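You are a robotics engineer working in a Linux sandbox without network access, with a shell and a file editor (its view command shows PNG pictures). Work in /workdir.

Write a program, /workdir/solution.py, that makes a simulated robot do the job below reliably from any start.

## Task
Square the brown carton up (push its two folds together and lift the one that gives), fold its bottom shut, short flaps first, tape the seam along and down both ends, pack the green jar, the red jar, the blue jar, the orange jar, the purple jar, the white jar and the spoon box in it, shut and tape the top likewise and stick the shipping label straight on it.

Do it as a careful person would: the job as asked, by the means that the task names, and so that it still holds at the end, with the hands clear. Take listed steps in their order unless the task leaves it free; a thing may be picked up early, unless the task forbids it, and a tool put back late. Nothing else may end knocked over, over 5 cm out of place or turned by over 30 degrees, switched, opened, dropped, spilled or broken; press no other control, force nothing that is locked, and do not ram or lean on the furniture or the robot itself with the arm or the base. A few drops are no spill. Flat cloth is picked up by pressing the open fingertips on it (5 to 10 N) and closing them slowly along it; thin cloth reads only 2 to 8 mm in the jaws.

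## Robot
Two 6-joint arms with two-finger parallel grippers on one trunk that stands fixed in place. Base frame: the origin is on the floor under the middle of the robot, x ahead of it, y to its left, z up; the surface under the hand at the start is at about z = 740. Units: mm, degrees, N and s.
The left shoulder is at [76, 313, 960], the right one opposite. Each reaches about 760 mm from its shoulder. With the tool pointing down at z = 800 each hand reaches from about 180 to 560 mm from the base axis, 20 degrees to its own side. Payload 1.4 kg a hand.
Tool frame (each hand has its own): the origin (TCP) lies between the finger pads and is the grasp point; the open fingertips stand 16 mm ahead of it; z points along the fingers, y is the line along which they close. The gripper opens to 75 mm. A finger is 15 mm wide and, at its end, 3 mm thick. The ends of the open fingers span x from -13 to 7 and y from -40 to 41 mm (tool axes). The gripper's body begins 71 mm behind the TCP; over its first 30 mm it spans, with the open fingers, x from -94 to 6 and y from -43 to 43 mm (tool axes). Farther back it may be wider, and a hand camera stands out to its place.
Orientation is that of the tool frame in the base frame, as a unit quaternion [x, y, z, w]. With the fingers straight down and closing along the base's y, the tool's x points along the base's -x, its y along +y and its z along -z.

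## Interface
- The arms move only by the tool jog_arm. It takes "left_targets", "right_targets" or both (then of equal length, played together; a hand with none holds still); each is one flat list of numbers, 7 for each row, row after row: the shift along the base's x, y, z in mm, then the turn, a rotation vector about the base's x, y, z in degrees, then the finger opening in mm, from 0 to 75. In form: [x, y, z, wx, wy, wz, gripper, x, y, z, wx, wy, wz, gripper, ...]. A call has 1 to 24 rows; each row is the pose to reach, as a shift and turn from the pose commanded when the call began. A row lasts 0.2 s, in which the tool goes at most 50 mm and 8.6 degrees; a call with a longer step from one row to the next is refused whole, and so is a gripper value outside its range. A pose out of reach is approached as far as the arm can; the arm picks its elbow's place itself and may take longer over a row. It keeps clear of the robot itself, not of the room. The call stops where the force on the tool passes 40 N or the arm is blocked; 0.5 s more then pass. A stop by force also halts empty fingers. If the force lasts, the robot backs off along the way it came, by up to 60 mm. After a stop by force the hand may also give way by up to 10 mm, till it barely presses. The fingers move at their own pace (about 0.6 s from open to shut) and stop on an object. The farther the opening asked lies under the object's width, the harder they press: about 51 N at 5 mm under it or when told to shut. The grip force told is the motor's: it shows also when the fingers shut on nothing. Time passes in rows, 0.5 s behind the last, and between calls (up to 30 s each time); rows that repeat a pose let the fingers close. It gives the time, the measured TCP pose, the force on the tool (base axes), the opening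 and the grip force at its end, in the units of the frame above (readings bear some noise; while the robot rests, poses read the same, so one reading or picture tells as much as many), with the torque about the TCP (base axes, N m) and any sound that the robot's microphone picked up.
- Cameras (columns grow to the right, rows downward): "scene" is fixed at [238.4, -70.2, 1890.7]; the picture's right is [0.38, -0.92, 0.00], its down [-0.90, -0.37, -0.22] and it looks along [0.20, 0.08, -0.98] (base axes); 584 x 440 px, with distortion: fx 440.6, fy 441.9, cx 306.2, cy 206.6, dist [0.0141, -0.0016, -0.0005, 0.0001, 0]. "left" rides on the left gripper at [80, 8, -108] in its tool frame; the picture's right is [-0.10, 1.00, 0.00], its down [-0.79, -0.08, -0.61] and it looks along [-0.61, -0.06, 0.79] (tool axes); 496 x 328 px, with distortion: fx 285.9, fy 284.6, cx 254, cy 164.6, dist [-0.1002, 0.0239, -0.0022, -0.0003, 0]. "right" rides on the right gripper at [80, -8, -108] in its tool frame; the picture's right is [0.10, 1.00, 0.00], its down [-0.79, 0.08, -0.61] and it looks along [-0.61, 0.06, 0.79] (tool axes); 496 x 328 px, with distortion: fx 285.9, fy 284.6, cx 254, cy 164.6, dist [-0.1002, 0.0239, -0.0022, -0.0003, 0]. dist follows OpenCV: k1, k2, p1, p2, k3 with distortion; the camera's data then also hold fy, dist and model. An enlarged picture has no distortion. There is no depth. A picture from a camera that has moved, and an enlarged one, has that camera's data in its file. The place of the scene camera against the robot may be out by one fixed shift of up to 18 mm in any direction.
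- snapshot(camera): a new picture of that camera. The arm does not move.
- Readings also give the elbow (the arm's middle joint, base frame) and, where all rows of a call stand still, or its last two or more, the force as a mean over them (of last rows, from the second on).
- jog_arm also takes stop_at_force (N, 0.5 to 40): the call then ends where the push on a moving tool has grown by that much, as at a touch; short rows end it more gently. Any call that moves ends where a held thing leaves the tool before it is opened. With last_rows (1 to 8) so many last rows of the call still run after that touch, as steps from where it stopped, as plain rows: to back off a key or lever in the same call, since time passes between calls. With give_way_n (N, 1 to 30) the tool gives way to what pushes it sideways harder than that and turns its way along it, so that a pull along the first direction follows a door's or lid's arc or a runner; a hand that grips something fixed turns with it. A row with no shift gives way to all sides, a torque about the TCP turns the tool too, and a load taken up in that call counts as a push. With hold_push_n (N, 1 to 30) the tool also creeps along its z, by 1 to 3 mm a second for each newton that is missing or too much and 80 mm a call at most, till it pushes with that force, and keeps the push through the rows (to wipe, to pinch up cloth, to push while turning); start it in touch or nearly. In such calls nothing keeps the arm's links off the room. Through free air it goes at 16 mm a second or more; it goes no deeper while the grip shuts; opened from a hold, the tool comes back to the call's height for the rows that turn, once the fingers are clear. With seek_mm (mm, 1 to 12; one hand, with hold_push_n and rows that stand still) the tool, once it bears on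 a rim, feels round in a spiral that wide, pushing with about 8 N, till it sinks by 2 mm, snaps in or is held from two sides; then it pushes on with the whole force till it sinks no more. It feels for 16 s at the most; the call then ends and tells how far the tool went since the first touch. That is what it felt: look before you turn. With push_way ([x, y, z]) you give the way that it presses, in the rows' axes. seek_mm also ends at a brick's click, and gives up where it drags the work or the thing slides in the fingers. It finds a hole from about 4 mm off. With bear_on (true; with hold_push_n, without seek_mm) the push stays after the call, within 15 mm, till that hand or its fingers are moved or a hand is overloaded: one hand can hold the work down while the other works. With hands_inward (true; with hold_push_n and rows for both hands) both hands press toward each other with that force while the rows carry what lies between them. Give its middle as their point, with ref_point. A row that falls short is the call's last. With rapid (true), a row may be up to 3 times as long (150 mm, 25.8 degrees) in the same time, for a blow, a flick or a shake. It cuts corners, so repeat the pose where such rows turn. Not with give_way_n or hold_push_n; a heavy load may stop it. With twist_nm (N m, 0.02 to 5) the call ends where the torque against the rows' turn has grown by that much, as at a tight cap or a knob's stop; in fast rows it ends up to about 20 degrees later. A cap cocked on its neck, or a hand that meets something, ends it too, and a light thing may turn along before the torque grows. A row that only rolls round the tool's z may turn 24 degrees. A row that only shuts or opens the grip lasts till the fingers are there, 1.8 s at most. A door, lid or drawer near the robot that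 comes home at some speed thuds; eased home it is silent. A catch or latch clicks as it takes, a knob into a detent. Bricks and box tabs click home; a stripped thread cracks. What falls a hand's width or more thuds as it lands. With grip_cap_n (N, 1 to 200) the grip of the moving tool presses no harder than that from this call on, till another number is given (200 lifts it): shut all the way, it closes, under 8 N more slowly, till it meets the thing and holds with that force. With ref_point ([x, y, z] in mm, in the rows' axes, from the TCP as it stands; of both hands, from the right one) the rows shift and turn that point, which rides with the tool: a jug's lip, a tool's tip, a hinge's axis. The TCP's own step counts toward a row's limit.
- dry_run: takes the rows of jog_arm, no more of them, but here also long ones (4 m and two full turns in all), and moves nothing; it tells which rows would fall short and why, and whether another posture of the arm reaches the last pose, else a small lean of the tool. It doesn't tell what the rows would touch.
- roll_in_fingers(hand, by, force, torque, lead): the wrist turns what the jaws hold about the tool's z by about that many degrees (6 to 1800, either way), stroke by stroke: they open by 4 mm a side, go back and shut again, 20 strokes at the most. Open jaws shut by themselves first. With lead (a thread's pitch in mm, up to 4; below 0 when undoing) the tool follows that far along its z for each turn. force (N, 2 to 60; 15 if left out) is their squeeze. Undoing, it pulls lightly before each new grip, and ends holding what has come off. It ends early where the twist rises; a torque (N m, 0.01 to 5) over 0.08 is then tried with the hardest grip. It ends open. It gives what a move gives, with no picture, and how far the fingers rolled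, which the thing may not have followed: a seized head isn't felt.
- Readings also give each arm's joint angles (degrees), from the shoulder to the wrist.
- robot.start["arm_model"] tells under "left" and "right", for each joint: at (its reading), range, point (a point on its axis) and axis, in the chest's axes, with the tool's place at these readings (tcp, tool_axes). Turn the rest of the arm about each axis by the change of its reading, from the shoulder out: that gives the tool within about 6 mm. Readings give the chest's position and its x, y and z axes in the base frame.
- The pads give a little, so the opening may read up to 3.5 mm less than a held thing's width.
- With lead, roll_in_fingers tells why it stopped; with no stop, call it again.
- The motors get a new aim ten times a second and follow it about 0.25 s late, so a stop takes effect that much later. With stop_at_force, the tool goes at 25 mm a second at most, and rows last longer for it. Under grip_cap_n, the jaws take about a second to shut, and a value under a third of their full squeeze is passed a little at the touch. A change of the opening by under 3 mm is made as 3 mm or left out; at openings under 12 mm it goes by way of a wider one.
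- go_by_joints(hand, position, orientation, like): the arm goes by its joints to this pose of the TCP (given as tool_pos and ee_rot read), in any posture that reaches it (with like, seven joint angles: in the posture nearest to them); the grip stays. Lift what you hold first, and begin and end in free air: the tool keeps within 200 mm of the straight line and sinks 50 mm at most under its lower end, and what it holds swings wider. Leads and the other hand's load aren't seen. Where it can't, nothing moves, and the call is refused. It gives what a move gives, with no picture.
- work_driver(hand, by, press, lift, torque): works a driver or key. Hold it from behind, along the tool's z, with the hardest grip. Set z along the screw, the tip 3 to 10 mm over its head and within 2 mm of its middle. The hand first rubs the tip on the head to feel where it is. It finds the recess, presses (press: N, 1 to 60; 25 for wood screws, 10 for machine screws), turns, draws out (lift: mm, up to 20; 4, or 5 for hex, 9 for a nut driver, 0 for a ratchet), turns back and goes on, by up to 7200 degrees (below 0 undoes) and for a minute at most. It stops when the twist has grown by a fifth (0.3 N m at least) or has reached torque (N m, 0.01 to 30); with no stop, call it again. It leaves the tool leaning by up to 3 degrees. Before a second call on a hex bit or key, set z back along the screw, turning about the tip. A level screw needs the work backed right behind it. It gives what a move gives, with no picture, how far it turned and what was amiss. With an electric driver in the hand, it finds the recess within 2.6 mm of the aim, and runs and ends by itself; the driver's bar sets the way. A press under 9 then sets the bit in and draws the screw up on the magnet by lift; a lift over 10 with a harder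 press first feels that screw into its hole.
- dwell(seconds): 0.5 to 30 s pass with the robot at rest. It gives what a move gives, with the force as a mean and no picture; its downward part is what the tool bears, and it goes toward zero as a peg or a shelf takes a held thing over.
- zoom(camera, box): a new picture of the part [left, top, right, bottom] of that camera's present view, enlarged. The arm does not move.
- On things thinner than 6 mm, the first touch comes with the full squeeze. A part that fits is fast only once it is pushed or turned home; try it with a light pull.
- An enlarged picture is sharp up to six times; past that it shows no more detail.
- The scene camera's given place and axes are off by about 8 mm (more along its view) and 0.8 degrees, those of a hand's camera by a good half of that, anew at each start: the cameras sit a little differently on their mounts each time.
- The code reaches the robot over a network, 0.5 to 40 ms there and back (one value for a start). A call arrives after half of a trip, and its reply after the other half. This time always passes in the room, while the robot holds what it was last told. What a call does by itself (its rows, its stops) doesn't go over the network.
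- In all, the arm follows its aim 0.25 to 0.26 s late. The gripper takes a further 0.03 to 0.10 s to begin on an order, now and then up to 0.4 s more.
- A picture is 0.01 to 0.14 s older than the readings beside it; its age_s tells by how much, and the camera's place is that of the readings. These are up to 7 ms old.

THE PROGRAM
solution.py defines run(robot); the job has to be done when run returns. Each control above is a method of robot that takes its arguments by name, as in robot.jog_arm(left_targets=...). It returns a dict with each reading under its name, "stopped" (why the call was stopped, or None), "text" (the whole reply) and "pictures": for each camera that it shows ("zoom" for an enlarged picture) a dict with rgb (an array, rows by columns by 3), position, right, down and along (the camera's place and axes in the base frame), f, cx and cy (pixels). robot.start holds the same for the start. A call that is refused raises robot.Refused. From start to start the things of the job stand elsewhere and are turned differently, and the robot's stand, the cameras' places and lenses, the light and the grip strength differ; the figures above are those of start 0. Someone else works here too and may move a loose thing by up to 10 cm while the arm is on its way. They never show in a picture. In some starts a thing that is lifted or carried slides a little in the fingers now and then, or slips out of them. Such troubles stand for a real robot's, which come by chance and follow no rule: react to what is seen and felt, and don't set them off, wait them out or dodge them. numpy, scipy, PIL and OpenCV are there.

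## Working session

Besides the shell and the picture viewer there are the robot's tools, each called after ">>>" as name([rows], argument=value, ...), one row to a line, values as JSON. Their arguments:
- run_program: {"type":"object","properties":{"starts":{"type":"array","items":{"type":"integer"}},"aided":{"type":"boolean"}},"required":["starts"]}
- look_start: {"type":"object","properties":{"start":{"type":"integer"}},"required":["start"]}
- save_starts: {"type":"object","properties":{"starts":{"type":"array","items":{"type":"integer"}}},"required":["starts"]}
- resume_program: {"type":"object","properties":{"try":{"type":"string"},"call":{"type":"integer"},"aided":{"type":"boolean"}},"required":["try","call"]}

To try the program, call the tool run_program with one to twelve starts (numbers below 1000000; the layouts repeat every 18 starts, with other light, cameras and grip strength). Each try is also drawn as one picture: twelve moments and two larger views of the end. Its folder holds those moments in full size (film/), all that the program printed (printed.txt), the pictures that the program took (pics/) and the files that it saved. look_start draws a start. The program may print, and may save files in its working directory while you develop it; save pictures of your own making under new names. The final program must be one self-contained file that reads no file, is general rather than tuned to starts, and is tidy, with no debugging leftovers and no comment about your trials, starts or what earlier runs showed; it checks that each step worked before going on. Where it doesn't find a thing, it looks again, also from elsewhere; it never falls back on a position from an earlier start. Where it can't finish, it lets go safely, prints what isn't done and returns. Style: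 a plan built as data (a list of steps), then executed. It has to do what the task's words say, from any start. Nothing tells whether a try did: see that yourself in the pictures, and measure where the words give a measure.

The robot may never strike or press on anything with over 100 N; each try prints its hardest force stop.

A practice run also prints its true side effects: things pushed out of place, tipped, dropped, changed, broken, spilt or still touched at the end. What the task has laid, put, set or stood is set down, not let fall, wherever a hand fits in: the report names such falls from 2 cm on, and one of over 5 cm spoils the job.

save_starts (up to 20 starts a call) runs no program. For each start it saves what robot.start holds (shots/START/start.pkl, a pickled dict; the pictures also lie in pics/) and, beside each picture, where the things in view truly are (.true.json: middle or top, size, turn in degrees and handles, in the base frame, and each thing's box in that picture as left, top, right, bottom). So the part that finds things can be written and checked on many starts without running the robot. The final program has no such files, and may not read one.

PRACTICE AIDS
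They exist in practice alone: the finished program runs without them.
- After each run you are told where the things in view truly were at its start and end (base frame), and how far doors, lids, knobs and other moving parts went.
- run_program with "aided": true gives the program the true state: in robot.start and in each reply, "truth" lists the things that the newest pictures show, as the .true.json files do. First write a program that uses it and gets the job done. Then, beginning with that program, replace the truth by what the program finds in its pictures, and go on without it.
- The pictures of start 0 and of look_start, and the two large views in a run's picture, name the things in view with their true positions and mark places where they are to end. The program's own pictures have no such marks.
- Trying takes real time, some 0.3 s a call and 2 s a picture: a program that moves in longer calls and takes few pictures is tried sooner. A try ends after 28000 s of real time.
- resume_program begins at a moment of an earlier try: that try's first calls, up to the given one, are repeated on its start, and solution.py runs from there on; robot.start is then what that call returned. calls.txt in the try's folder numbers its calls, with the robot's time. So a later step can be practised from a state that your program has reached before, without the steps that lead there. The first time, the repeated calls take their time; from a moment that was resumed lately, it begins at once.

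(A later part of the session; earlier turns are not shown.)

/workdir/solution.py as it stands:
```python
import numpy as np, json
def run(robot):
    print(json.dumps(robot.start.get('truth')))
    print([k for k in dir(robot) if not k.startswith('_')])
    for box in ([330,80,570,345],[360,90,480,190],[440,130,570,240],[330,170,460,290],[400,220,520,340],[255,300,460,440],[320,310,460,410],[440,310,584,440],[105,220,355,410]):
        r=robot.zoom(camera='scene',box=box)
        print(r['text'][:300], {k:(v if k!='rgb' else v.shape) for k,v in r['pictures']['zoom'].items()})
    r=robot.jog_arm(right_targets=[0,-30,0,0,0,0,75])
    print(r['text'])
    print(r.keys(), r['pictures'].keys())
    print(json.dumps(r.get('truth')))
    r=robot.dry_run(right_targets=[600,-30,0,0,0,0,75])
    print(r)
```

```bash
cd /workdir; ls -R runs/002_start4; cut -c1-900 runs/002_start4/printed.txt | head -120; cat runs/002_start4/calls.txt
```

```text
runs/002_start4:
calls.txt
film
film.png
pics
printed.txt
solution.py

runs/002_start4/film:
00_0s.png
01_0s.png
02_0s.png
03_0s.png
04_0s.png
05_0s.png
06_1s.png
07_1s.png
08_1s.png
09_1s.png
10_1s.png
11_1s.png

runs/002_start4/pics:
000_left.json
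000_left.png
000_right.json
000_right.png
000_scene.json
000_scene.png
001_zoom.json
001_zoom.png
002_zoom.json
002_zoom.png
003_zoom.json
003_zoom.png
004_zoom.json
004_zoom.png
005_zoom.json
005_zoom.png
006_zoom.json
006_zoom.png
007_zoom.json
007_zoom.png
008_zoom.json
008_zoom.png
009_zoom.json
009_zoom.png
[{"name": "brown carton", "centre": [415.0, 54.0, 742.0], "size": [220.0, 91.0, 4.0], "yaw": -78.0, "tilt": 0, "foot_top_z": [740.0, 743.0]}, {"name": "green jar", "centre": [485.0, 230.0, 768.0], "size": [48.0, 48.0, 56.0], "yaw": -31.0, "tilt": 0, "foot_top_z": [740.0, 796.0]}, {"name": "brown carton inside", "top": [377.0, 46.0, 818.0], "size": [208.0, 138.0], "yaw": -78.0}, {"name": "red jar", "centre": [351.0, 425.0, 768.0], "size": [48.0, 48.0, 56.0], "yaw": -67.0, "tilt": 0, "foot_top_z": [740.0, 796.0]}, {"name": "blue jar", "centre": [574.0, 292.0, 768.0], "size": [48.0, 48.0, 56.0], "yaw": 163.0, "tilt": 0, "foot_top_z": [740.0, 796.0]}, {"name": "orange jar", "centre": [773.0, 245.0, 768.0], "size": [48.0, 48.0, 56.0], "yaw": 43.0, "tilt": 0, "foot_top_z": [740.0, 796.0]}, {"name": "purple jar", "centre": [373.0, 234.0, 768.0], "size": [48.0, 48.0, 56.0], "yaw": -100.0, "tilt"
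['Refused', 'start']
1.68 times; it has an f, cx and cy of its own {'position': array([ 122.8, -764.7, 1498.6]), 'right': array([ 0.8359, -0.5489,  0.    ]), 'down': array([-0.3193, -0.4863, -0.8134]), 'along': array([ 0.4464,  0.6799, -0.5818]), 'f': 1009.2, 'cx': 68.6, 'cy': 211.4, 'age_s': 0.069, 'rgb': (443, 584, 3)}
4.44 times; it has an f, cx and cy of its own {'position': array([ 122.8, -764.7, 1498.6]), 'right': array([ 0.8359, -0.5489,  0.    ]), 'down': array([-0.3193, -0.4863, -0.8134]), 'along': array([ 0.4464,  0.6799, -0.5818]), 'f': 2673.1, 'cx': -213.0, 'cy': 515.8, 'age_s': 0.052, 'rgb': (443, 584, 3)}
4.04 times; it has an f, cx and cy of its own {'position': array([ 122.8, -764.7, 1498.6]), 'right': array([ 0.8359, -0.5489,  0.    ]), 'down': array([-0.3193, -0.4863, -0.8134]), 'along': array([ 0.4464,  0.6799, -0.5818]), 'f': 2434.0, 'cx': -510.1, 'cy': 308.2, 'age_s': 0.102, 'rgb': (443, 584, 3)}
3.70 times; it has an f, cx and cy of its own {'position': array([ 122.8, -764.7, 1498.6]), 'right': array([ 0.8359, -0.5489,  0.    ]), 'down': array([-0.3193, -0.4863, -0.8134]), 'along': array([ 0.4464,  0.6799, -0.5818]), 'f': 2227.9, 'cx': -36.5, 'cy': 134.9, 'age_s': 0.085, 'rgb': (443, 584, 3)}
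3.70 times; it has an f, cx and cy of its own {'position': array([ 122.8, -764.7, 1498.6]), 'right': array([ 0.8359, -0.5489,  0.    ]), 'down': array([-0.3193, -0.4863, -0.8134]), 'along': array([ 0.4464,  0.6799, -0.5818]), 'f': 2229.5, 'cx': -276.8, 'cy': -49.5, 'age_s': 0.068, 'rgb': (443, 584, 3)}
2.85 times; it has an f, cx and cy of its own {'position': array([ 122.8, -764.7, 1498.6]), 'right': array([ 0.8359, -0.5489,  0.    ]), 'down': array([-0.3193, -0.4863, -0.8134]), 'along': array([ 0.4464,  0.6799, -0.5818]), 'f': 1716.9, 'cx': 145.8, 'cy': -222.0, 'age_s': 0.042, 'rgb': (443, 584, 3)}
4.18 times; it has an f, cx and cy of its own {'position': array([ 122.8, -764.7, 1498.6]), 'right': array([ 0.8359, -0.5489,  0.    ]), 'down': array([-0.3193, -0.4863, -0.8134]), 'along': array([ 0.4464,  0.6799, -0.5818]), 'f': 2514.2, 'cx': -57.6, 'cy': -416.8, 'age_s': 0.102, 'rgb': (443, 584, 3)}
3.42 times; it has an f, cx and cy of its own {'position': array([ 122.8, -764.7, 1498.6]), 'right': array([ 0.8359, -0.5489,  0.    ]), 'down': array([-0.3193, -0.4863, -0.8134]), 'along': array([ 0.4464,  0.6799, -0.5818]), 'f': 2060.7, 'cx': -410.5, 'cy': -352.2, 'age_s': 0.085, 'rgb': (443, 584, 3)}
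2.34 times; it has an f, cx and cy of its own {'position': array([ 122.8, -764.7, 1498.6]), 'right': array([ 0.8359, -0.5489,  0.    ]), 'down': array([-0.3193, -0.4863, -0.8134]), 'along': array([ 0.4464,  0.6799, -0.5818]), 'f': 1408.0, 'cx': 469.7, 'cy': -31.2, 'age_s': 0.068, 'rgb': (443, 584, 3)}
t: 1.2
left_tool_pos: [314.7, 239.8, 981.2]
left_ee_rot: [0.002, 1.0, 0.002, 0.001]
left_force: [-0.2, 0.2, 0.6]
left_torque: [0.02, -0.01, 0.02]
left_width: 75.1
left_gripper_force: 0.0
left_joint angles: [11.6, 7.0, 0.0, 96.9, 76.0, 90.2, 11.4]
left_elbow: [111.0, 290.0, 1222.1]
right_tool_pos: [271.0, -61.8, 959.5]
right_ee_rot: [0.0, 1.0, 0.002, -0.001]
right_force: [2.1, 1.6, 1.0]
right_torque: [-0.01, 0.01, -0.02]
right_width: 75.1
right_gripper_force: 0.1
right_joint angles: [42.9, 16.9, 0.0, 89.8, 73.2, 89.8, 43.0]
right_elbow: [130.9, -233.8, 1213.1]
right joints allow a turn about the tool's z of: [70.0, -170.0]
chest position: [-0.0, 0.1, 960.0]
chest axes: [[1.0, 0.0, 0.0], [0.0, 1.0, 0.0], [0.0, 0.0, 1.0]]
dict_keys(['stopped', 'text', 't', 'left_tool_pos', 'left_ee_rot', 'left_force', 'left_torque', 'left_width', 'left_gripper_force', 'left_joint angles', 'left_elbow', 'right_tool_pos', 'right_ee_rot', 'right_force', 'right_torque', 'right_width', 'right_gripper_force', 'right_joint angles', 'right_elbow', "right joints allow a turn about the tool's z of", 'chest position', 'chest axes', 'truth', 'pictures']) dict_keys([])
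[{"name": "brown carton", "centre": [415.0, 54.0, 742.0], "size": [220.0, 91.0, 4.0], "yaw": -78.0, "tilt": 0, "foot_top_z": [740.0, 743.0]}, {"name": "green jar", "centre": [485.0, 230.0, 768.0], "size": [48.0, 48.0, 56.0], "yaw": -31.0, "tilt": 0, "foot_top_z": [740.0, 796.0]}, {"name": "brown carton inside", "top": [377.0, 46.0, 818.0], "size": [208.0, 138.0], "yaw": -78.0}, {"name": "red jar", "centre": [351.0, 425.0, 768.0], "size": [48.0, 48.0, 56.0], "yaw": -67.0, "tilt": 0, "foot_top_z": [740.0, 796.0]}, {"name": "blue jar", "centre": [574.0, 292.0, 768.0], "size": [48.0, 48.0, 56.0], "yaw": 163.0, "tilt": 0, "foot_top_z": [740.0, 796.0]}, {"name": "orange jar", "centre": [773.0, 245.0, 768.0], "size": [48.0, 48.0, 56.0], "yaw": 43.0, "tilt": 0, "foot_top_z": [740.0, 796.0]}, {"name": "purple jar", "centre": [373.0, 234.0, 768.0], "size": [48.0, 48.0, 56.0], "yaw": -100.0, "tilt"
{'stopped': None, 'text': 'right hand would fall short: row 1 (row 1: joint 4 at its end (1 is at the shoulder); short by 463.0 mm and 0.0 degrees; no clear posture reaches the last pose from here)', 'right hand would fall short': 'row 1 (row 1: joint 4 at its end (1 is at the shoulder); short by 463.0 mm and 0.0 degrees; no clear posture reaches the last pose from here)', 'truth': [{'name': 'brown carton', 'centre': [415.0, 54.0, 742.0], 'size': [220.0, 91.0, 4.0], 'yaw': -78.0, 'tilt': 0, 'foot_top_z': [740.0, 743.0]}, {'name': 'green jar', 'centre': [485.0, 230.0, 768.0], 'size': [48.0, 48.0, 56.0], 'yaw': -31.0, 'tilt': 0, 'foot_top_z': [740.0, 796.0]}, {'name': 'brown carton inside', 'top': [377.0, 46.0, 818.0], 'size': [208.0, 138.0], 'yaw': -78.0}, {'name': 'red jar', 'centre': [351.0, 425.0, 768.0], 'size': [48.0, 48.0, 56.0], 'yaw': -67.0, 'tilt': 0, 'foot_top_z': [740.0, 796.0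]
1 0.1 s zoom
2 0.1 s zoom
3 0.1 s zoom
4 0.2 s zoom
5 0.2 s zoom
6 0.3 s zoom
7 0.3 s zoom
8 0.4 s zoom
9 0.5 s zoom
10 1.2 s jog_arm
11 1.2 s dry_run
```

View /workdir/runs/002_start4/film.png

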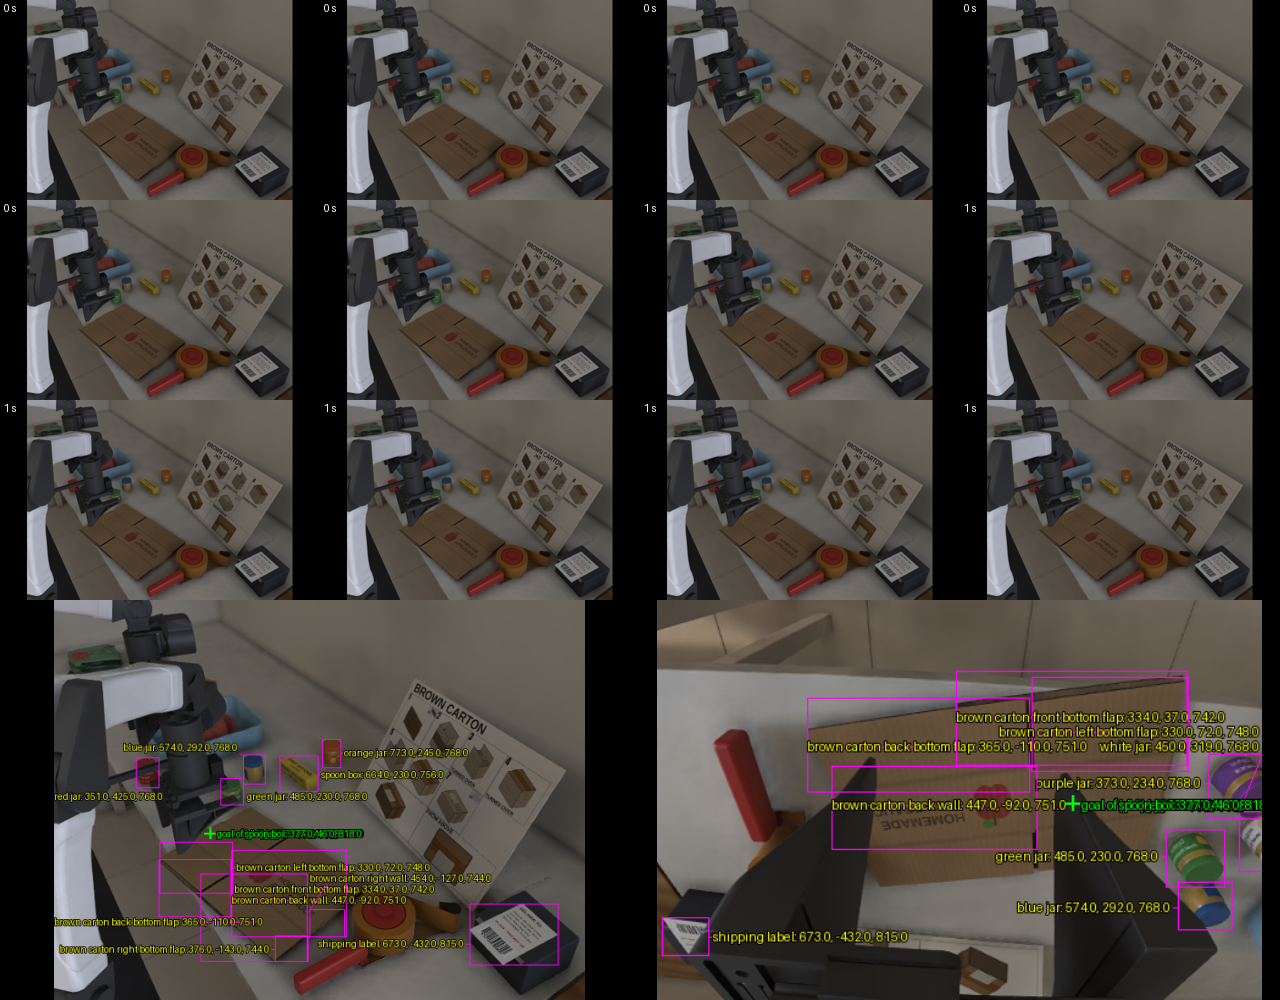

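```bash
cd /workdir; mkdir -p dev; cat > dev/mont.py <<'EOF'
import sys,glob
from PIL import Image, ImageDraw, ImageEnhance
import numpy as np
def mont(files,out,cols=3,scale=1.0,gain=True):
    ims=[Image.open(f).convert('RGB') for f in files]
    w=int(max(i.width for i in ims)*scale);h=int(max(i.height for i in ims)*scale)
    rows=(len(ims)+cols-1)//cols
    W=Image.new('RGB',(w*min(cols,len(ims)),h*rows))
    for k,(f,i) in enumerate(zip(files,ims)):
        if gain:
            a=np.asarray(i).astype(float); g=min(2.0,235/max(60,np.percentile(a,99))); i=Image.fromarray(np.clip(a*max(g,1),0,255).astype('uint8'))
        i=i.resize((int(i.width*scale),int(i.height*scale)),Image.LANCZOS)
        ImageDraw.Draw(i).text((3,3),f.split('/')[-1][:-4],fill=(255,255,0))
        W.paste(i,(w*(k%cols),h*(k//cols)))
    W.save(out)
if __name__=='__main__':
    cols=int(sys.argv[1]);scale=float(sys.argv[2])
    mont(sys.argv[3:],'/workdir/pics/m.png',cols,scale)
EOF
python3 dev/mont.py 3 1 runs/002_start4/pics/00[1-9]_zoom.png
```

```text
(no output)
```

View /workdir/pics/m.png

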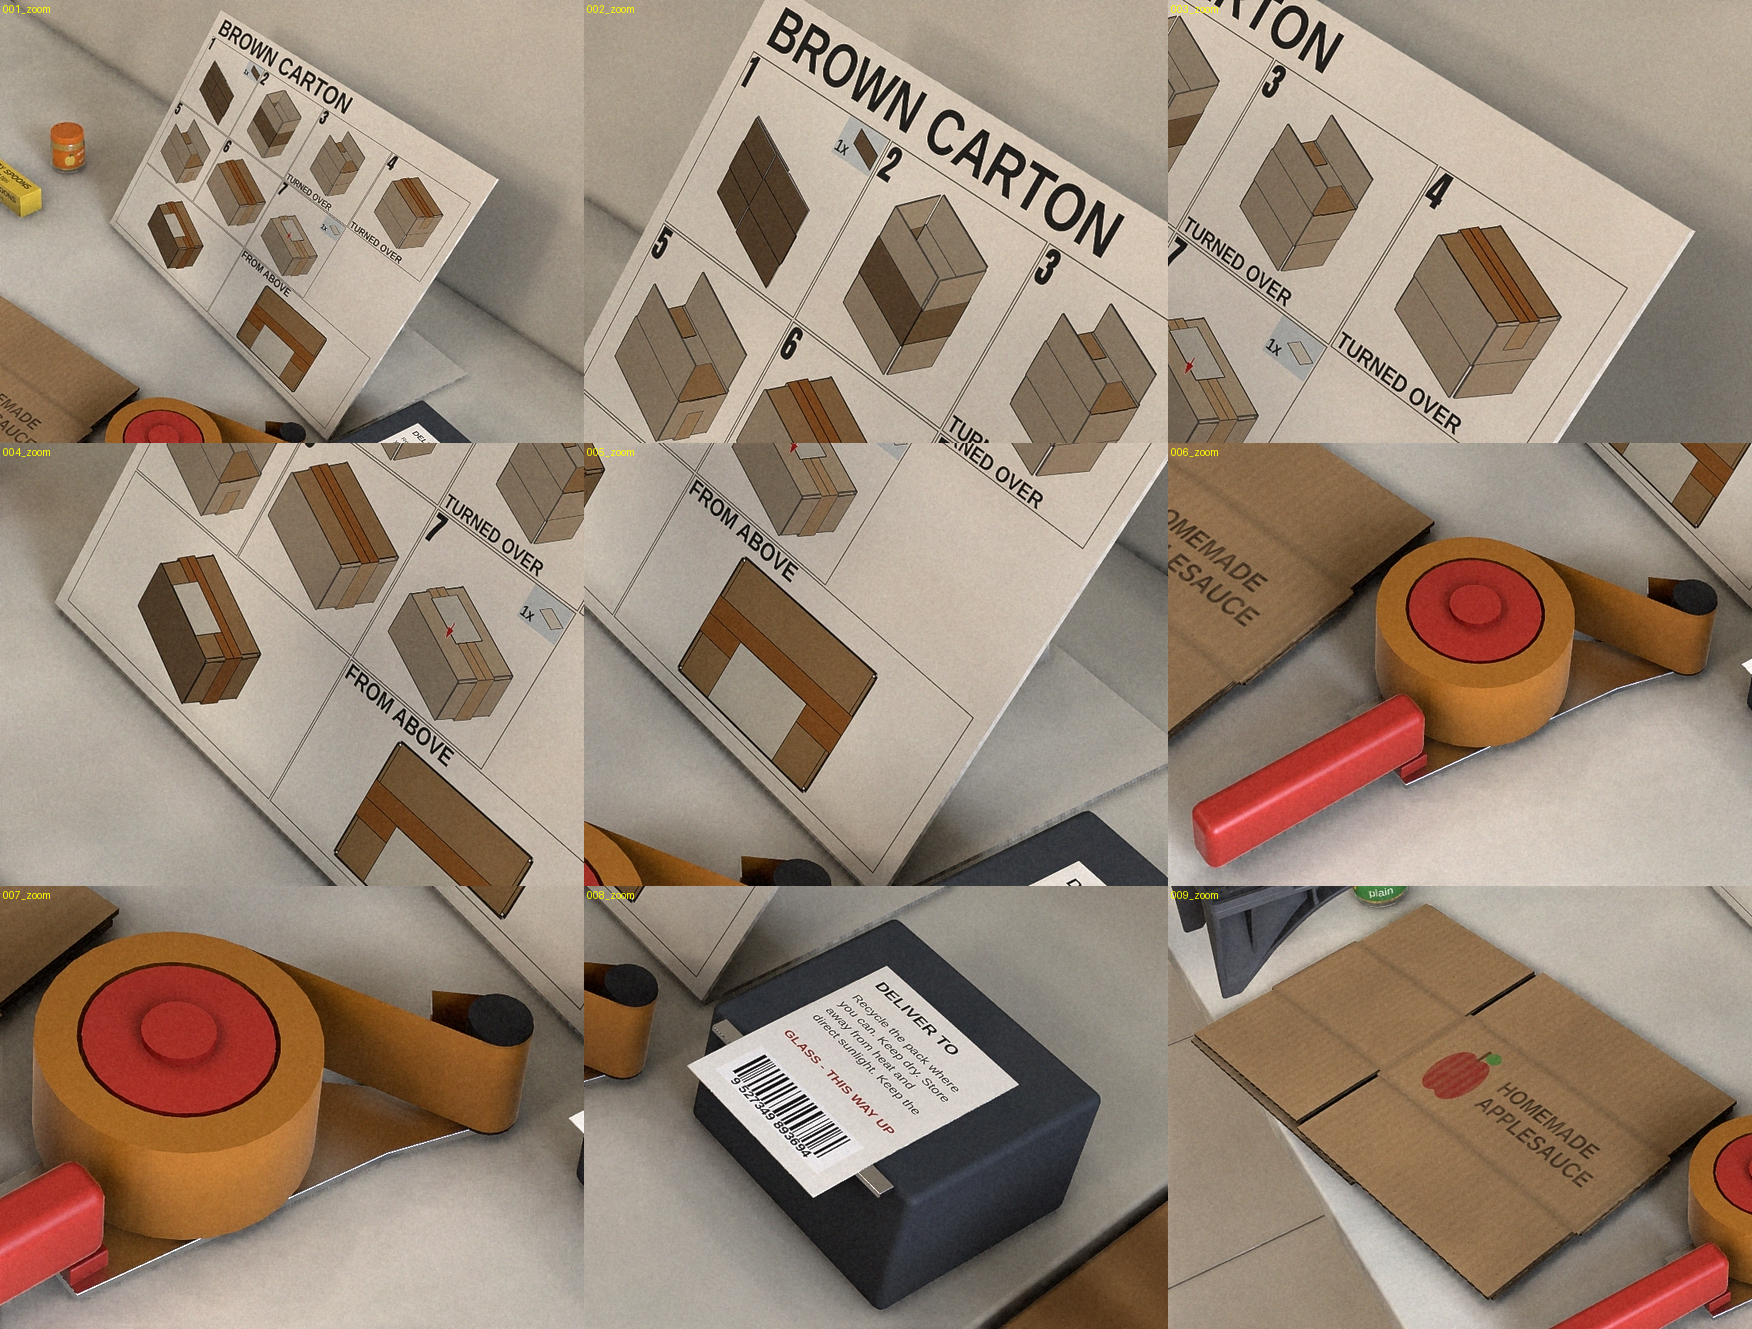

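```bash
cd /workdir; cat > dev/lib.py <<'EOF'
import numpy as np, json, pickle, cv2, time
from scipy.spatial.transform import Rotation as Rot
np.set_printoptions(precision=1, suppress=True, linewidth=170)
A=lambda *a: np.array(a[0] if len(a)==1 else a, float)
def rv(v): return Rot.from_rotvec(np.radians(v)).as_matrix()
def rvec(R): return np.degrees(Rot.from_matrix(R).as_rotvec())
def Rx(a): return rv([a,0,0])
def Ry(a): return rv([0,a,0])
def Rz(a): return rv([0,0,a])
def unit(v): v=A(v); return v/np.linalg.norm(v)
DOWN=np.diag([-1.,1,-1])
def frame(z,y):
    z=unit(z); y=A(y); y=unit(y-z*(y@z)); return np.c_[np.cross(y,z),y,z]
class Dev:
    def __init__(s,robot,cmd=None):
        s.r=robot; s.last=dict(robot.start); s.log=[]; s.n=0; s.truth={}
        s.cmd={h:[s.pos(h),s.rot(h),s.last[h+'_width']] for h in('left','right')}
        if cmd: s.cmd=cmd
        s.note('start',robot.start)
    def pos(s,h): return A(s.last[h+'_tool_pos'])
    def rot(s,h): return Rot.from_quat(s.last[h+'_ee_rot']).as_matrix()
    def force(s,h): return A(s.last[h+'_force'])
    def note(s,kind,r,**kw):
        s.last.update({k:v for k,v in r.items() if k!='pictures'})
        for t in r.get('truth',[]): s.truth[t['name']]=t
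        e={k:v for k,v in s.last.items() if k not in('pictures',)}
        e.update(kind=kind,n=s.n,cmd={h:[np.array(c[0]),np.array(c[1]),c[2]] for h,c in s.cmd.items()},**kw)
        e['cams']={c:{k:v for k,v in p.items() if k!='rgb'} for c,p in r.get('pictures',{}).items()}
        s.log.append(e)
    def call(s,name,**kw):
        r=getattr(s.r,name)(**kw); s.n+=1; s.note(name,r); return r
    def snap(s,c): return s.call('snapshot',camera=c)['pictures'][c]
    def zoom(s,c,box): return s.call('zoom',camera=c,box=[int(b) for b in box])['pictures']['zoom']
    def zoom_at(s,p,size):
        c=s.last.get('scene_cam') or s.scene
        d=A(p)-c['position']; z=d@c['along']; u=c['cx']+c['f']*(d@c['right'])/z; v=c['cy']+c['f']*(d@c['down'])/z
        w=min(size*c['f']/z/2,219)
        u=np.clip(u,w*1.32,584-w*1.32) if w*1.32<292 else 292; v=np.clip(v,w,440-w)
        return s.zoom('scene',[max(0,u-w*1.32),v-w,min(584,u+w*1.32),v+w])
    def save(s): pickle.dump(s.log,open('log.pkl','wb'))
    def go(s,left=None,right=None,v=40,w=8,hold=0,**kw):
        """left/right: list of (p,R,g) waypoints (None keeps), played together"""
        way={h:([x] if isinstance(x,tuple) else x) for h,x in(('left',left),('right',right)) if x is not None}
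        n=len(next(iter(way.values()))); rows={h:[] for h in way}; cur={h:list(s.cmd[h]) for h in way}
        for i in range(n):
            nx={h:[cur[h][k] if way[h][i][k] is None else (A(way[h][i][k]) if k<2 else way[h][i][k]) for k in range(3)] for h in way}
            m=max(1,*[int(np.ceil(max(np.linalg.norm(nx[h][0]-cur[h][0])/v,np.linalg.norm(rvec(nx[h][1]@cur[h][1].T))/w)-1e-6)) for h in way])
            for h in way:
                d=rvec(nx[h][1]@cur[h][1].T)
                for j in range(1,m+1): rows[h].append([cur[h][0]+(nx[h][0]-cur[h][0])*j/m,rv(d*j/m)@cur[h][1],nx[h][2]])
            cur=nx
        for h in way: rows[h]+=[rows[h][-1]]*hold
        N=len(next(iter(rows.values())))
        for a in range(0,N,24):
            args={h+'_targets':[float(x) for p,R,g in rows[h][a:a+24] for x in(*(p-s.cmd[h][0]),*rvec(R@s.cmd[h][1].T),g)] for h in way}
            r=s.r.jog_arm(**args,**kw); s.n+=1
            for h in way: s.cmd[h]=list(rows[h][a:a+24][-1])
            s.last.update(r)
            if r['stopped']:
                for h in way: s.cmd[h][:2]=[s.pos(h),s.rot(h)]
            s.note('jog',r)
            extra=[l for l in r['text'].split('\n') if not any(l.startswith(k) for k in('t:','left_','right_','chest','left joints','right joints'))]
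            if extra or r['stopped']: print(f'[{s.n}]',r['stopped'],'|',extra)
            if r['stopped']: return r
        return r
    def joints(s,h,p,R,like=None):
        kw={} if like is None else dict(like=[float(x) for x in like])
        r=s.r.go_by_joints(hand=h,position=[float(x) for x in p],orientation=[float(x) for x in Rot.from_matrix(R).as_quat()],**kw); s.n+=1
        s.cmd[h][:2]=[A(p),R]; s.note('joints',r); return r
    def st(s,tag='',hs=('left','right')):
        o=f'[{s.n}] t={s.last["t"]:.0f} {tag}'
        for h in hs:
            o+=f' |{h[0].upper()} p{s.pos(h)} e{s.pos(h)-s.cmd[h][0]} er{rvec(s.rot(h)@s.cmd[h][1].T)} F{s.force(h)} w{s.last[h+"_width"]}'
        print(o)
EOF
cat > dev/build.sh <<'EOF'
#!/bin/bash
cd /workdir; cat dev/lib.py "$@" > solution.py; python3 -m py_compile solution.py
EOF
chmod +x dev/build.sh
cat > dev/e1.py <<'EOF'
def run(robot):
    d=Dev(robot); d.scene=robot.start['scene']
    try:
        d.go(left=([300,400,1000],DOWN,75))
        P=A(400,-200,930)
        for i,(R,g) in enumerate([(DOWN,75),(Rz(-45)@DOWN,0),(Rz(45)@DOWN,0),(Rz(90)@DOWN,75),(Ry(-90)@DOWN,75)]):
            d.go(right=(P,R,g),hold=2); d.st(str(i),['right'])
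            d.zoom_at(P-R[:,2]*70,300)
        # close looks at the tape gun
        for p,R in [([400,-330,950],Ry(25)@DOWN),([470,-330,900],Ry(30)@DOWN),([520,-330,850],Ry(20)@DOWN),([520,-230,830],Rz(-50)@DOWN),([600,-200,830],Rz(-70)@Ry(-20)@DOWN)]:
            d.go(right=(p,R,75)); d.st('',['right']); d.snap('right')
            print([t for t in d.truth.values() if 'gun' in t['name']])
    finally: d.save()
EOF
dev/build.sh dev/e1.py
```

```text
(no output)
```

>>> run_program(starts=[4], aided=true)

```text
start 4: the program crashed; ended at 0 s after 0 calls; force stops 0; side effects: none; picture: runs/003_start4/film.png
truly, at the start (base frame, mm): brown carton middle [415.0, 54.0, 742.0], turned -78.0 degrees; green jar middle [485.0, 230.0, 768.0], turned -31.0 degrees; brown carton inside top [377.0, 46.0, 818.0], turned -78.0 degrees; red jar middle [351.0, 425.0, 768.0], turned -67.0 degrees; blue jar middle [574.0, 292.0, 768.0], turned 163.0 degrees; orange jar middle [773.0, 245.0, 768.0], turned 43.0 degrees; purple jar middle [373.0, 234.0, 768.0], turned -100.0 degrees; white jar middle [450.0, 319.0, 768.0], turned 18.0 degrees; spoon box middle [664.0, 230.0, 756.0], turned -86.0 degrees; shipping label middle [673.0, -432.0, 815.0], turned -95.0 degrees; brown carton front bottom flap middle [334.0, 37.0, 742.0], turned to 0.0 degrees (shut 90.0, open 0.0); brown carton back bottom flap middle [365.0, -110.0, 751.0], turned to 0.0 degrees (shut 90.0, open 0.0); brown carton left bottom flap middle [330.0, 72.0, 748.0], turned to 0.0 degrees (shut 90.0, open 0.0); brown carton right bottom flap middle [376.0, -143.0, 744.0], turned to -0.0 degrees (shut 90.0, open 0.0); brown carton back wall middle [447.0, -92.0, 751.0], turned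 to 178.0 degrees (shut 90.0, open 0.0); brown carton left wall middle [408.0, 89.0, 748.0], turned to 2.0 degrees (shut 90.0, open 0.0)
truly, at the end (base frame, mm): brown carton middle [415.0, 54.0, 742.0], turned -78.0 degrees; green jar middle [485.0, 230.0, 768.0], turned -31.0 degrees; brown carton inside top [377.0, 46.0, 818.0], turned -78.0 degrees; red jar middle [351.0, 425.0, 768.0], turned -67.0 degrees; blue jar middle [574.0, 292.0, 768.0], turned 163.0 degrees; orange jar middle [773.0, 245.0, 768.0], turned 43.0 degrees; purple jar middle [373.0, 234.0, 768.0], turned -100.0 degrees; white jar middle [450.0, 319.0, 768.0], turned 18.0 degrees; spoon box middle [664.0, 230.0, 756.0], turned -86.0 degrees; shipping label middle [673.0, -432.0, 815.0], turned -95.0 degrees; brown carton front bottom flap middle [334.0, 37.0, 742.0], turned to 0.0 degrees (shut 90.0, open 0.0); brown carton back bottom flap middle [365.0, -110.0, 751.0], turned to 0.0 degrees (shut 90.0, open 0.0); brown carton left bottom flap middle [330.0, 72.0, 748.0], turned to 0.0 degrees (shut 90.0, open 0.0); brown carton right bottom flap middle [376.0, -143.0, 744.0], turned to -0.0 degrees (shut 90.0, open 0.0); brown carton back wall middle [447.0, -92.0, 751.0], turned to 178.0 degrees (shut 90.0, open 0.0); brown carton left wall middle [408.0, 89.0, 748.0], turned to 2.0 degrees (shut 90.0, open 0.0)
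truly, parts that move: brown carton front bottom flap turns from 90 (shut) to 0 (open) degrees: 0 at the start, 0 to 0 on the way, 0 at the end; brown carton back bottom flap turns from 90 (shut) to 0 (open) degrees: 0 at the start, 0 to 0 on the way, 0 at the end; brown carton left bottom flap turns from 90 (shut) to 0 (open) degrees: 0 at the start, 0 to 0 on the way, 0 at the end; brown carton right bottom flap turns from 90 (shut) to 0 (open) degrees: -0 at the start, -0 to -0 on the way, -0 at the end; brown carton back wall turns from 90 (shut) to 0 (open) degrees: 178 at the start, 178 to 178 on the way, 178 at the end; brown carton left wall turns from 90 (shut) to 0 (open) degrees: 2 at the start, 2 to 2 on the way, 2 at the end
Traceback (most recent call last):
  File "solution.py", line 76, in run
    d=Dev(robot); d.scene=robot.start['scene']
                          ~~~~~~~~~~~^^^^^^^^^
KeyError: 'scene'
```

```bash
cd /workdir; sed -i "s/robot.start\['scene'\]/robot.start['pictures']['scene']/" dev/e1.py; dev/build.sh dev/e1.py
```

```text
(no output)
```

>>> run_program(starts=[4], aided=true)

```text
start 4: the program ran to its end; ended at 24 s after 21 calls; force stops 0; side effects: none; picture: runs/004_start4/film.png
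truly, at the start (base frame, mm): brown carton middle [415.0, 54.0, 742.0], turned -78.0 degrees; green jar middle [485.0, 230.0, 768.0], turned -31.0 degrees; brown carton inside top [377.0, 46.0, 818.0], turned -78.0 degrees; red jar middle [351.0, 425.0, 768.0], turned -67.0 degrees; blue jar middle [574.0, 292.0, 768.0], turned 163.0 degrees; orange jar middle [773.0, 245.0, 768.0], turned 43.0 degrees; purple jar middle [373.0, 234.0, 768.0], turned -100.0 degrees; white jar middle [450.0, 319.0, 768.0], turned 18.0 degrees; spoon box middle [664.0, 230.0, 756.0], turned -86.0 degrees; shipping label middle [673.0, -432.0, 815.0], turned -95.0 degrees; brown carton front bottom flap middle [334.0, 37.0, 742.0], turned to 0.0 degrees (shut 90.0, open 0.0); brown carton back bottom flap middle [365.0, -110.0, 751.0], turned to 0.0 degrees (shut 90.0, open 0.0); brown carton left bottom flap middle [330.0, 72.0, 748.0], turned to 0.0 degrees (shut 90.0, open 0.0); brown carton right bottom flap middle [376.0, -143.0, 744.0], turned to -0.0 degrees (shut 90.0, open 0.0); brown carton back wall middle [447.0, -92.0, 751.0], turned to 178.0 degrees (shut 90.0, open 0.0); brown carton left wall middle [408.0, 89.0, 748.0], turned to 2.0 degrees (shut 90.0, open 0.0)
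truly, at the end (base frame, mm): brown carton middle [415.0, 54.0, 742.0], turned -78.0 degrees; green jar middle [485.0, 230.0, 768.0], turned -31.0 degrees; brown carton inside top [377.0, 46.0, 818.0], turned -78.0 degrees; red jar middle [351.0, 425.0, 768.0], turned -67.0 degrees; blue jar middle [574.0, 292.0, 768.0], turned 163.0 degrees; orange jar middle [773.0, 245.0, 768.0], turned 43.0 degrees; purple jar middle [373.0, 234.0, 768.0], turned -100.0 degrees; white jar middle [450.0, 319.0, 768.0], turned 18.0 degrees; spoon box middle [664.0, 230.0, 756.0], turned -86.0 degrees; shipping label middle [673.0, -432.0, 815.0], turned -95.0 degrees; red tape gun middle [504.0, -279.0, 769.0], turned -1.0 degrees; brown carton right top flap middle [532.0, -110.0, 744.0], turned to -0.0 degrees (shut 90.0, open 0.0); brown carton right wall middle [454.0, -127.0, 744.0], turned to 2.0 degrees (shut 90.0, open 0.0); brown carton back top flap middle [529.0, -75.0, 751.0], turned to 0.0 degrees (shut 90.0, open 0.0); brown carton back wall middle [447.0, -92.0, 751.0], turned to 178.0 degrees (shut 90.0, open 0.0); brown carton right bottom flap middle [376.0, -143.0, 744.0], turned to -0.0 degrees (shut 90.0, open 0.0)
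truly, parts that move: brown carton front bottom flap turns from 90 (shut) to 0 (open) degrees: 0 at the start, 0 to 0 on the way, 0 at the end; brown carton back bottom flap turns from 90 (shut) to 0 (open) degrees: 0 at the start, 0 to 0 on the way, 0 at the end; brown carton left bottom flap turns from 90 (shut) to 0 (open) degrees: 0 at the start, 0 to 0 on the way, 0 at the end; brown carton right bottom flap turns from 90 (shut) to 0 (open) degrees: -0 at the start, -0 to -0 on the way, -0 at the end; brown carton back wall turns from 90 (shut) to 0 (open) degrees: 178 at the start, 178 to 178 on the way, 178 at the end; brown carton left wall turns from 90 (shut) to 0 (open) degrees: 2 at the start, 2 to 2 on the way, 2 at the end; brown carton right wall turns from 90 (shut) to 0 (open) degrees: 2 at the start, 2 to 2 on the way, 2 at the end; brown carton right top flap turns from 90 (shut) to 0 (open) degrees: -0 at the start, -0 to -0 on the way, -0 at the end
[2] t=4 0 |R p[ 400.9 -200.1  930.6] e[ 0.9 -0.1  0.6] er[-0.1 -0.3 -0.2] F[-1.1  0.2 -0.4] w75.1
[4] t=6 1 |R p[ 399.3 -200.3  929.5] e[-0.7 -0.3 -0.5] er[0.1 0.2 0.1] F[ 0.1  0.  -0.5] w0.0
[6] t=9 2 |R p[ 399.8 -199.9  929.6] e[-0.2  0.1 -0.4] er[ 0.  -0.  -0.2] F[ 0.1 -0.3 -0.2] w0.0
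[8] t=12 3 |R p[ 399.8 -199.9  929.2] e[-0.2  0.1 -0.8] er[-0.   0.5 -0.3] F[1.7 0.3 0. ] w75.1
[10] t=16 4 |R p[ 400.4 -199.5  932.2] e[0.4 0.5 2.2] er[-0.2  0.5  0.1] F[-0.2 -0.9 -0.4] w75.1
[12] None | ['right hand out of reach, approached as far as the arm can: row 14 (row 14: joint 4 at its end (1 is at the shoulder); short by 7.0 mm and 6.0 degrees)']
[12] t=19  |R p[ 399.9 -313.9  948. ] e[-0.1 16.1 -2. ] er[ -0.1 -14.3  -0.3] F[-2.6 -0.3  0.6] w75.1
[{'name': 'red tape gun', 'centre': [504.0, -279.0, 769.0], 'size': [307.0, 125.0, 58.0], 'yaw': -1.0, 'tilt': 0, 'foot_top_z': [740.0, 798.0], 'handles': [[411.0, -295.0, 769.0]]}]
[14] None | ['right hand out of reach, approached as far as the arm can: row 1 (row 1: joint 4 at its end (1 is at the shoulder); short by 20.0 mm and 1.0 degrees)']
[14] t=20  |R p[ 406.1 -314.1  941.2] e[-63.9  15.9  41.2] er[ -0.1 -19.2  -0.2] F[-0.5  1.   0.3] w75.1
[{'name': 'red tape gun', 'centre': [504.0, -279.0, 769.0], 'size': [307.0, 125.0, 58.0], 'yaw': -1.0, 'tilt': 0, 'foot_top_z': [740.0, 798.0], 'handles': [[411.0, -295.0, 769.0]]}]
[16] t=21  |R p[ 456.1 -314.7  891.4] e[-63.9  15.3  41.4] er[  0.  -18.7   0.1] F[-3.2  0.5  0.3] w75.1
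[{'name': 'red tape gun', 'centre': [504.0, -279.0, 769.0], 'size': [307.0, 125.0, 58.0], 'yaw': -1.0, 'tilt': 0, 'foot_top_z': [740.0, 798.0], 'handles': [[411.0, -295.0, 769.0]]}]
[18] t=23  |R p[ 455.9 -213.8  870.8] e[-64.1  16.2  40.8] er[-14.3 -11.9   0.4] F[3.1 0.3 0.2] w75.1
[{'name': 'red tape gun', 'centre': [504.0, -279.0, 769.0], 'size': [307.0, 125.0, 58.0], 'yaw': -1.0, 'tilt': 0, 'foot_top_z': [740.0, 798.0], 'handles': [[411.0, -295.0, 769.0]]}]
[20] t=24  |R p[ 536.  -183.9  869.6] e[-64.   16.1  39.6] er[-17.6  -6.3   0.3] F[3.1 2.  0.5] w75.1
[{'name': 'red tape gun', 'centre': [504.0, -279.0, 769.0], 'size': [307.0, 125.0, 58.0], 'yaw': -1.0, 'tilt': 0, 'foot_top_z': [740.0, 798.0], 'handles': [[411.0, -295.0, 769.0]]}]
```

```bash
cd /workdir; R=$(ls -d runs/* | tail -1); ls $R $R/pics | head -60;  python3 dev/mont.py 3 1 $R/pics/*_zoom.png $R/pics/0[01][1-9]_right.png $R/pics/010_right.png
```

```text
runs/004_start4:
calls.txt
film
film.png
log.pkl
pics
printed.txt
solution.py

runs/004_start4/pics:
000_left.json
000_left.png
000_right.json
000_right.png
000_scene.json
000_scene.png
003_zoom.json
003_zoom.png
006_zoom.json
006_zoom.png
008_zoom.json
008_zoom.png
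011_zoom.json
011_zoom.png
013_zoom.json
013_zoom.png
016_right.json
016_right.png
018_right.json
018_right.png
020_right.json
020_right.png
022_right.json
022_right.png
025_right.json
025_right.pngTraceback (most recent call last):
  File "/workdir/dev/mont.py", line 18, in <module>
    mont(sys.argv[3:],'/workdir/pics/m.png',cols,scale)
    ~~~~^^^^^^^^^^^^^^^^^^^^^^^^^^^^^^^^^^^^^^^^^^^^^^^
  File "/workdir/dev/mont.py", line 5, in mont
    ims=[Image.open(f).convert('RGB') for f in files]
         ~~~~~~~~~~^^^
    fp = builtins.open(filename, "rb")
FileNotFoundError: [Errno 2] No such file or directory: 'runs/004_start4/pics/010_right.png'
```

```bash
cd /workdir; R=$(ls -d runs/* | tail -1); python3 dev/mont.py 3 1 $R/pics/*_zoom.png $R/pics/016_right.png $R/pics/020_right.png $R/pics/022_right.png $R/pics/025_right.png
```

```text
(no output)
```

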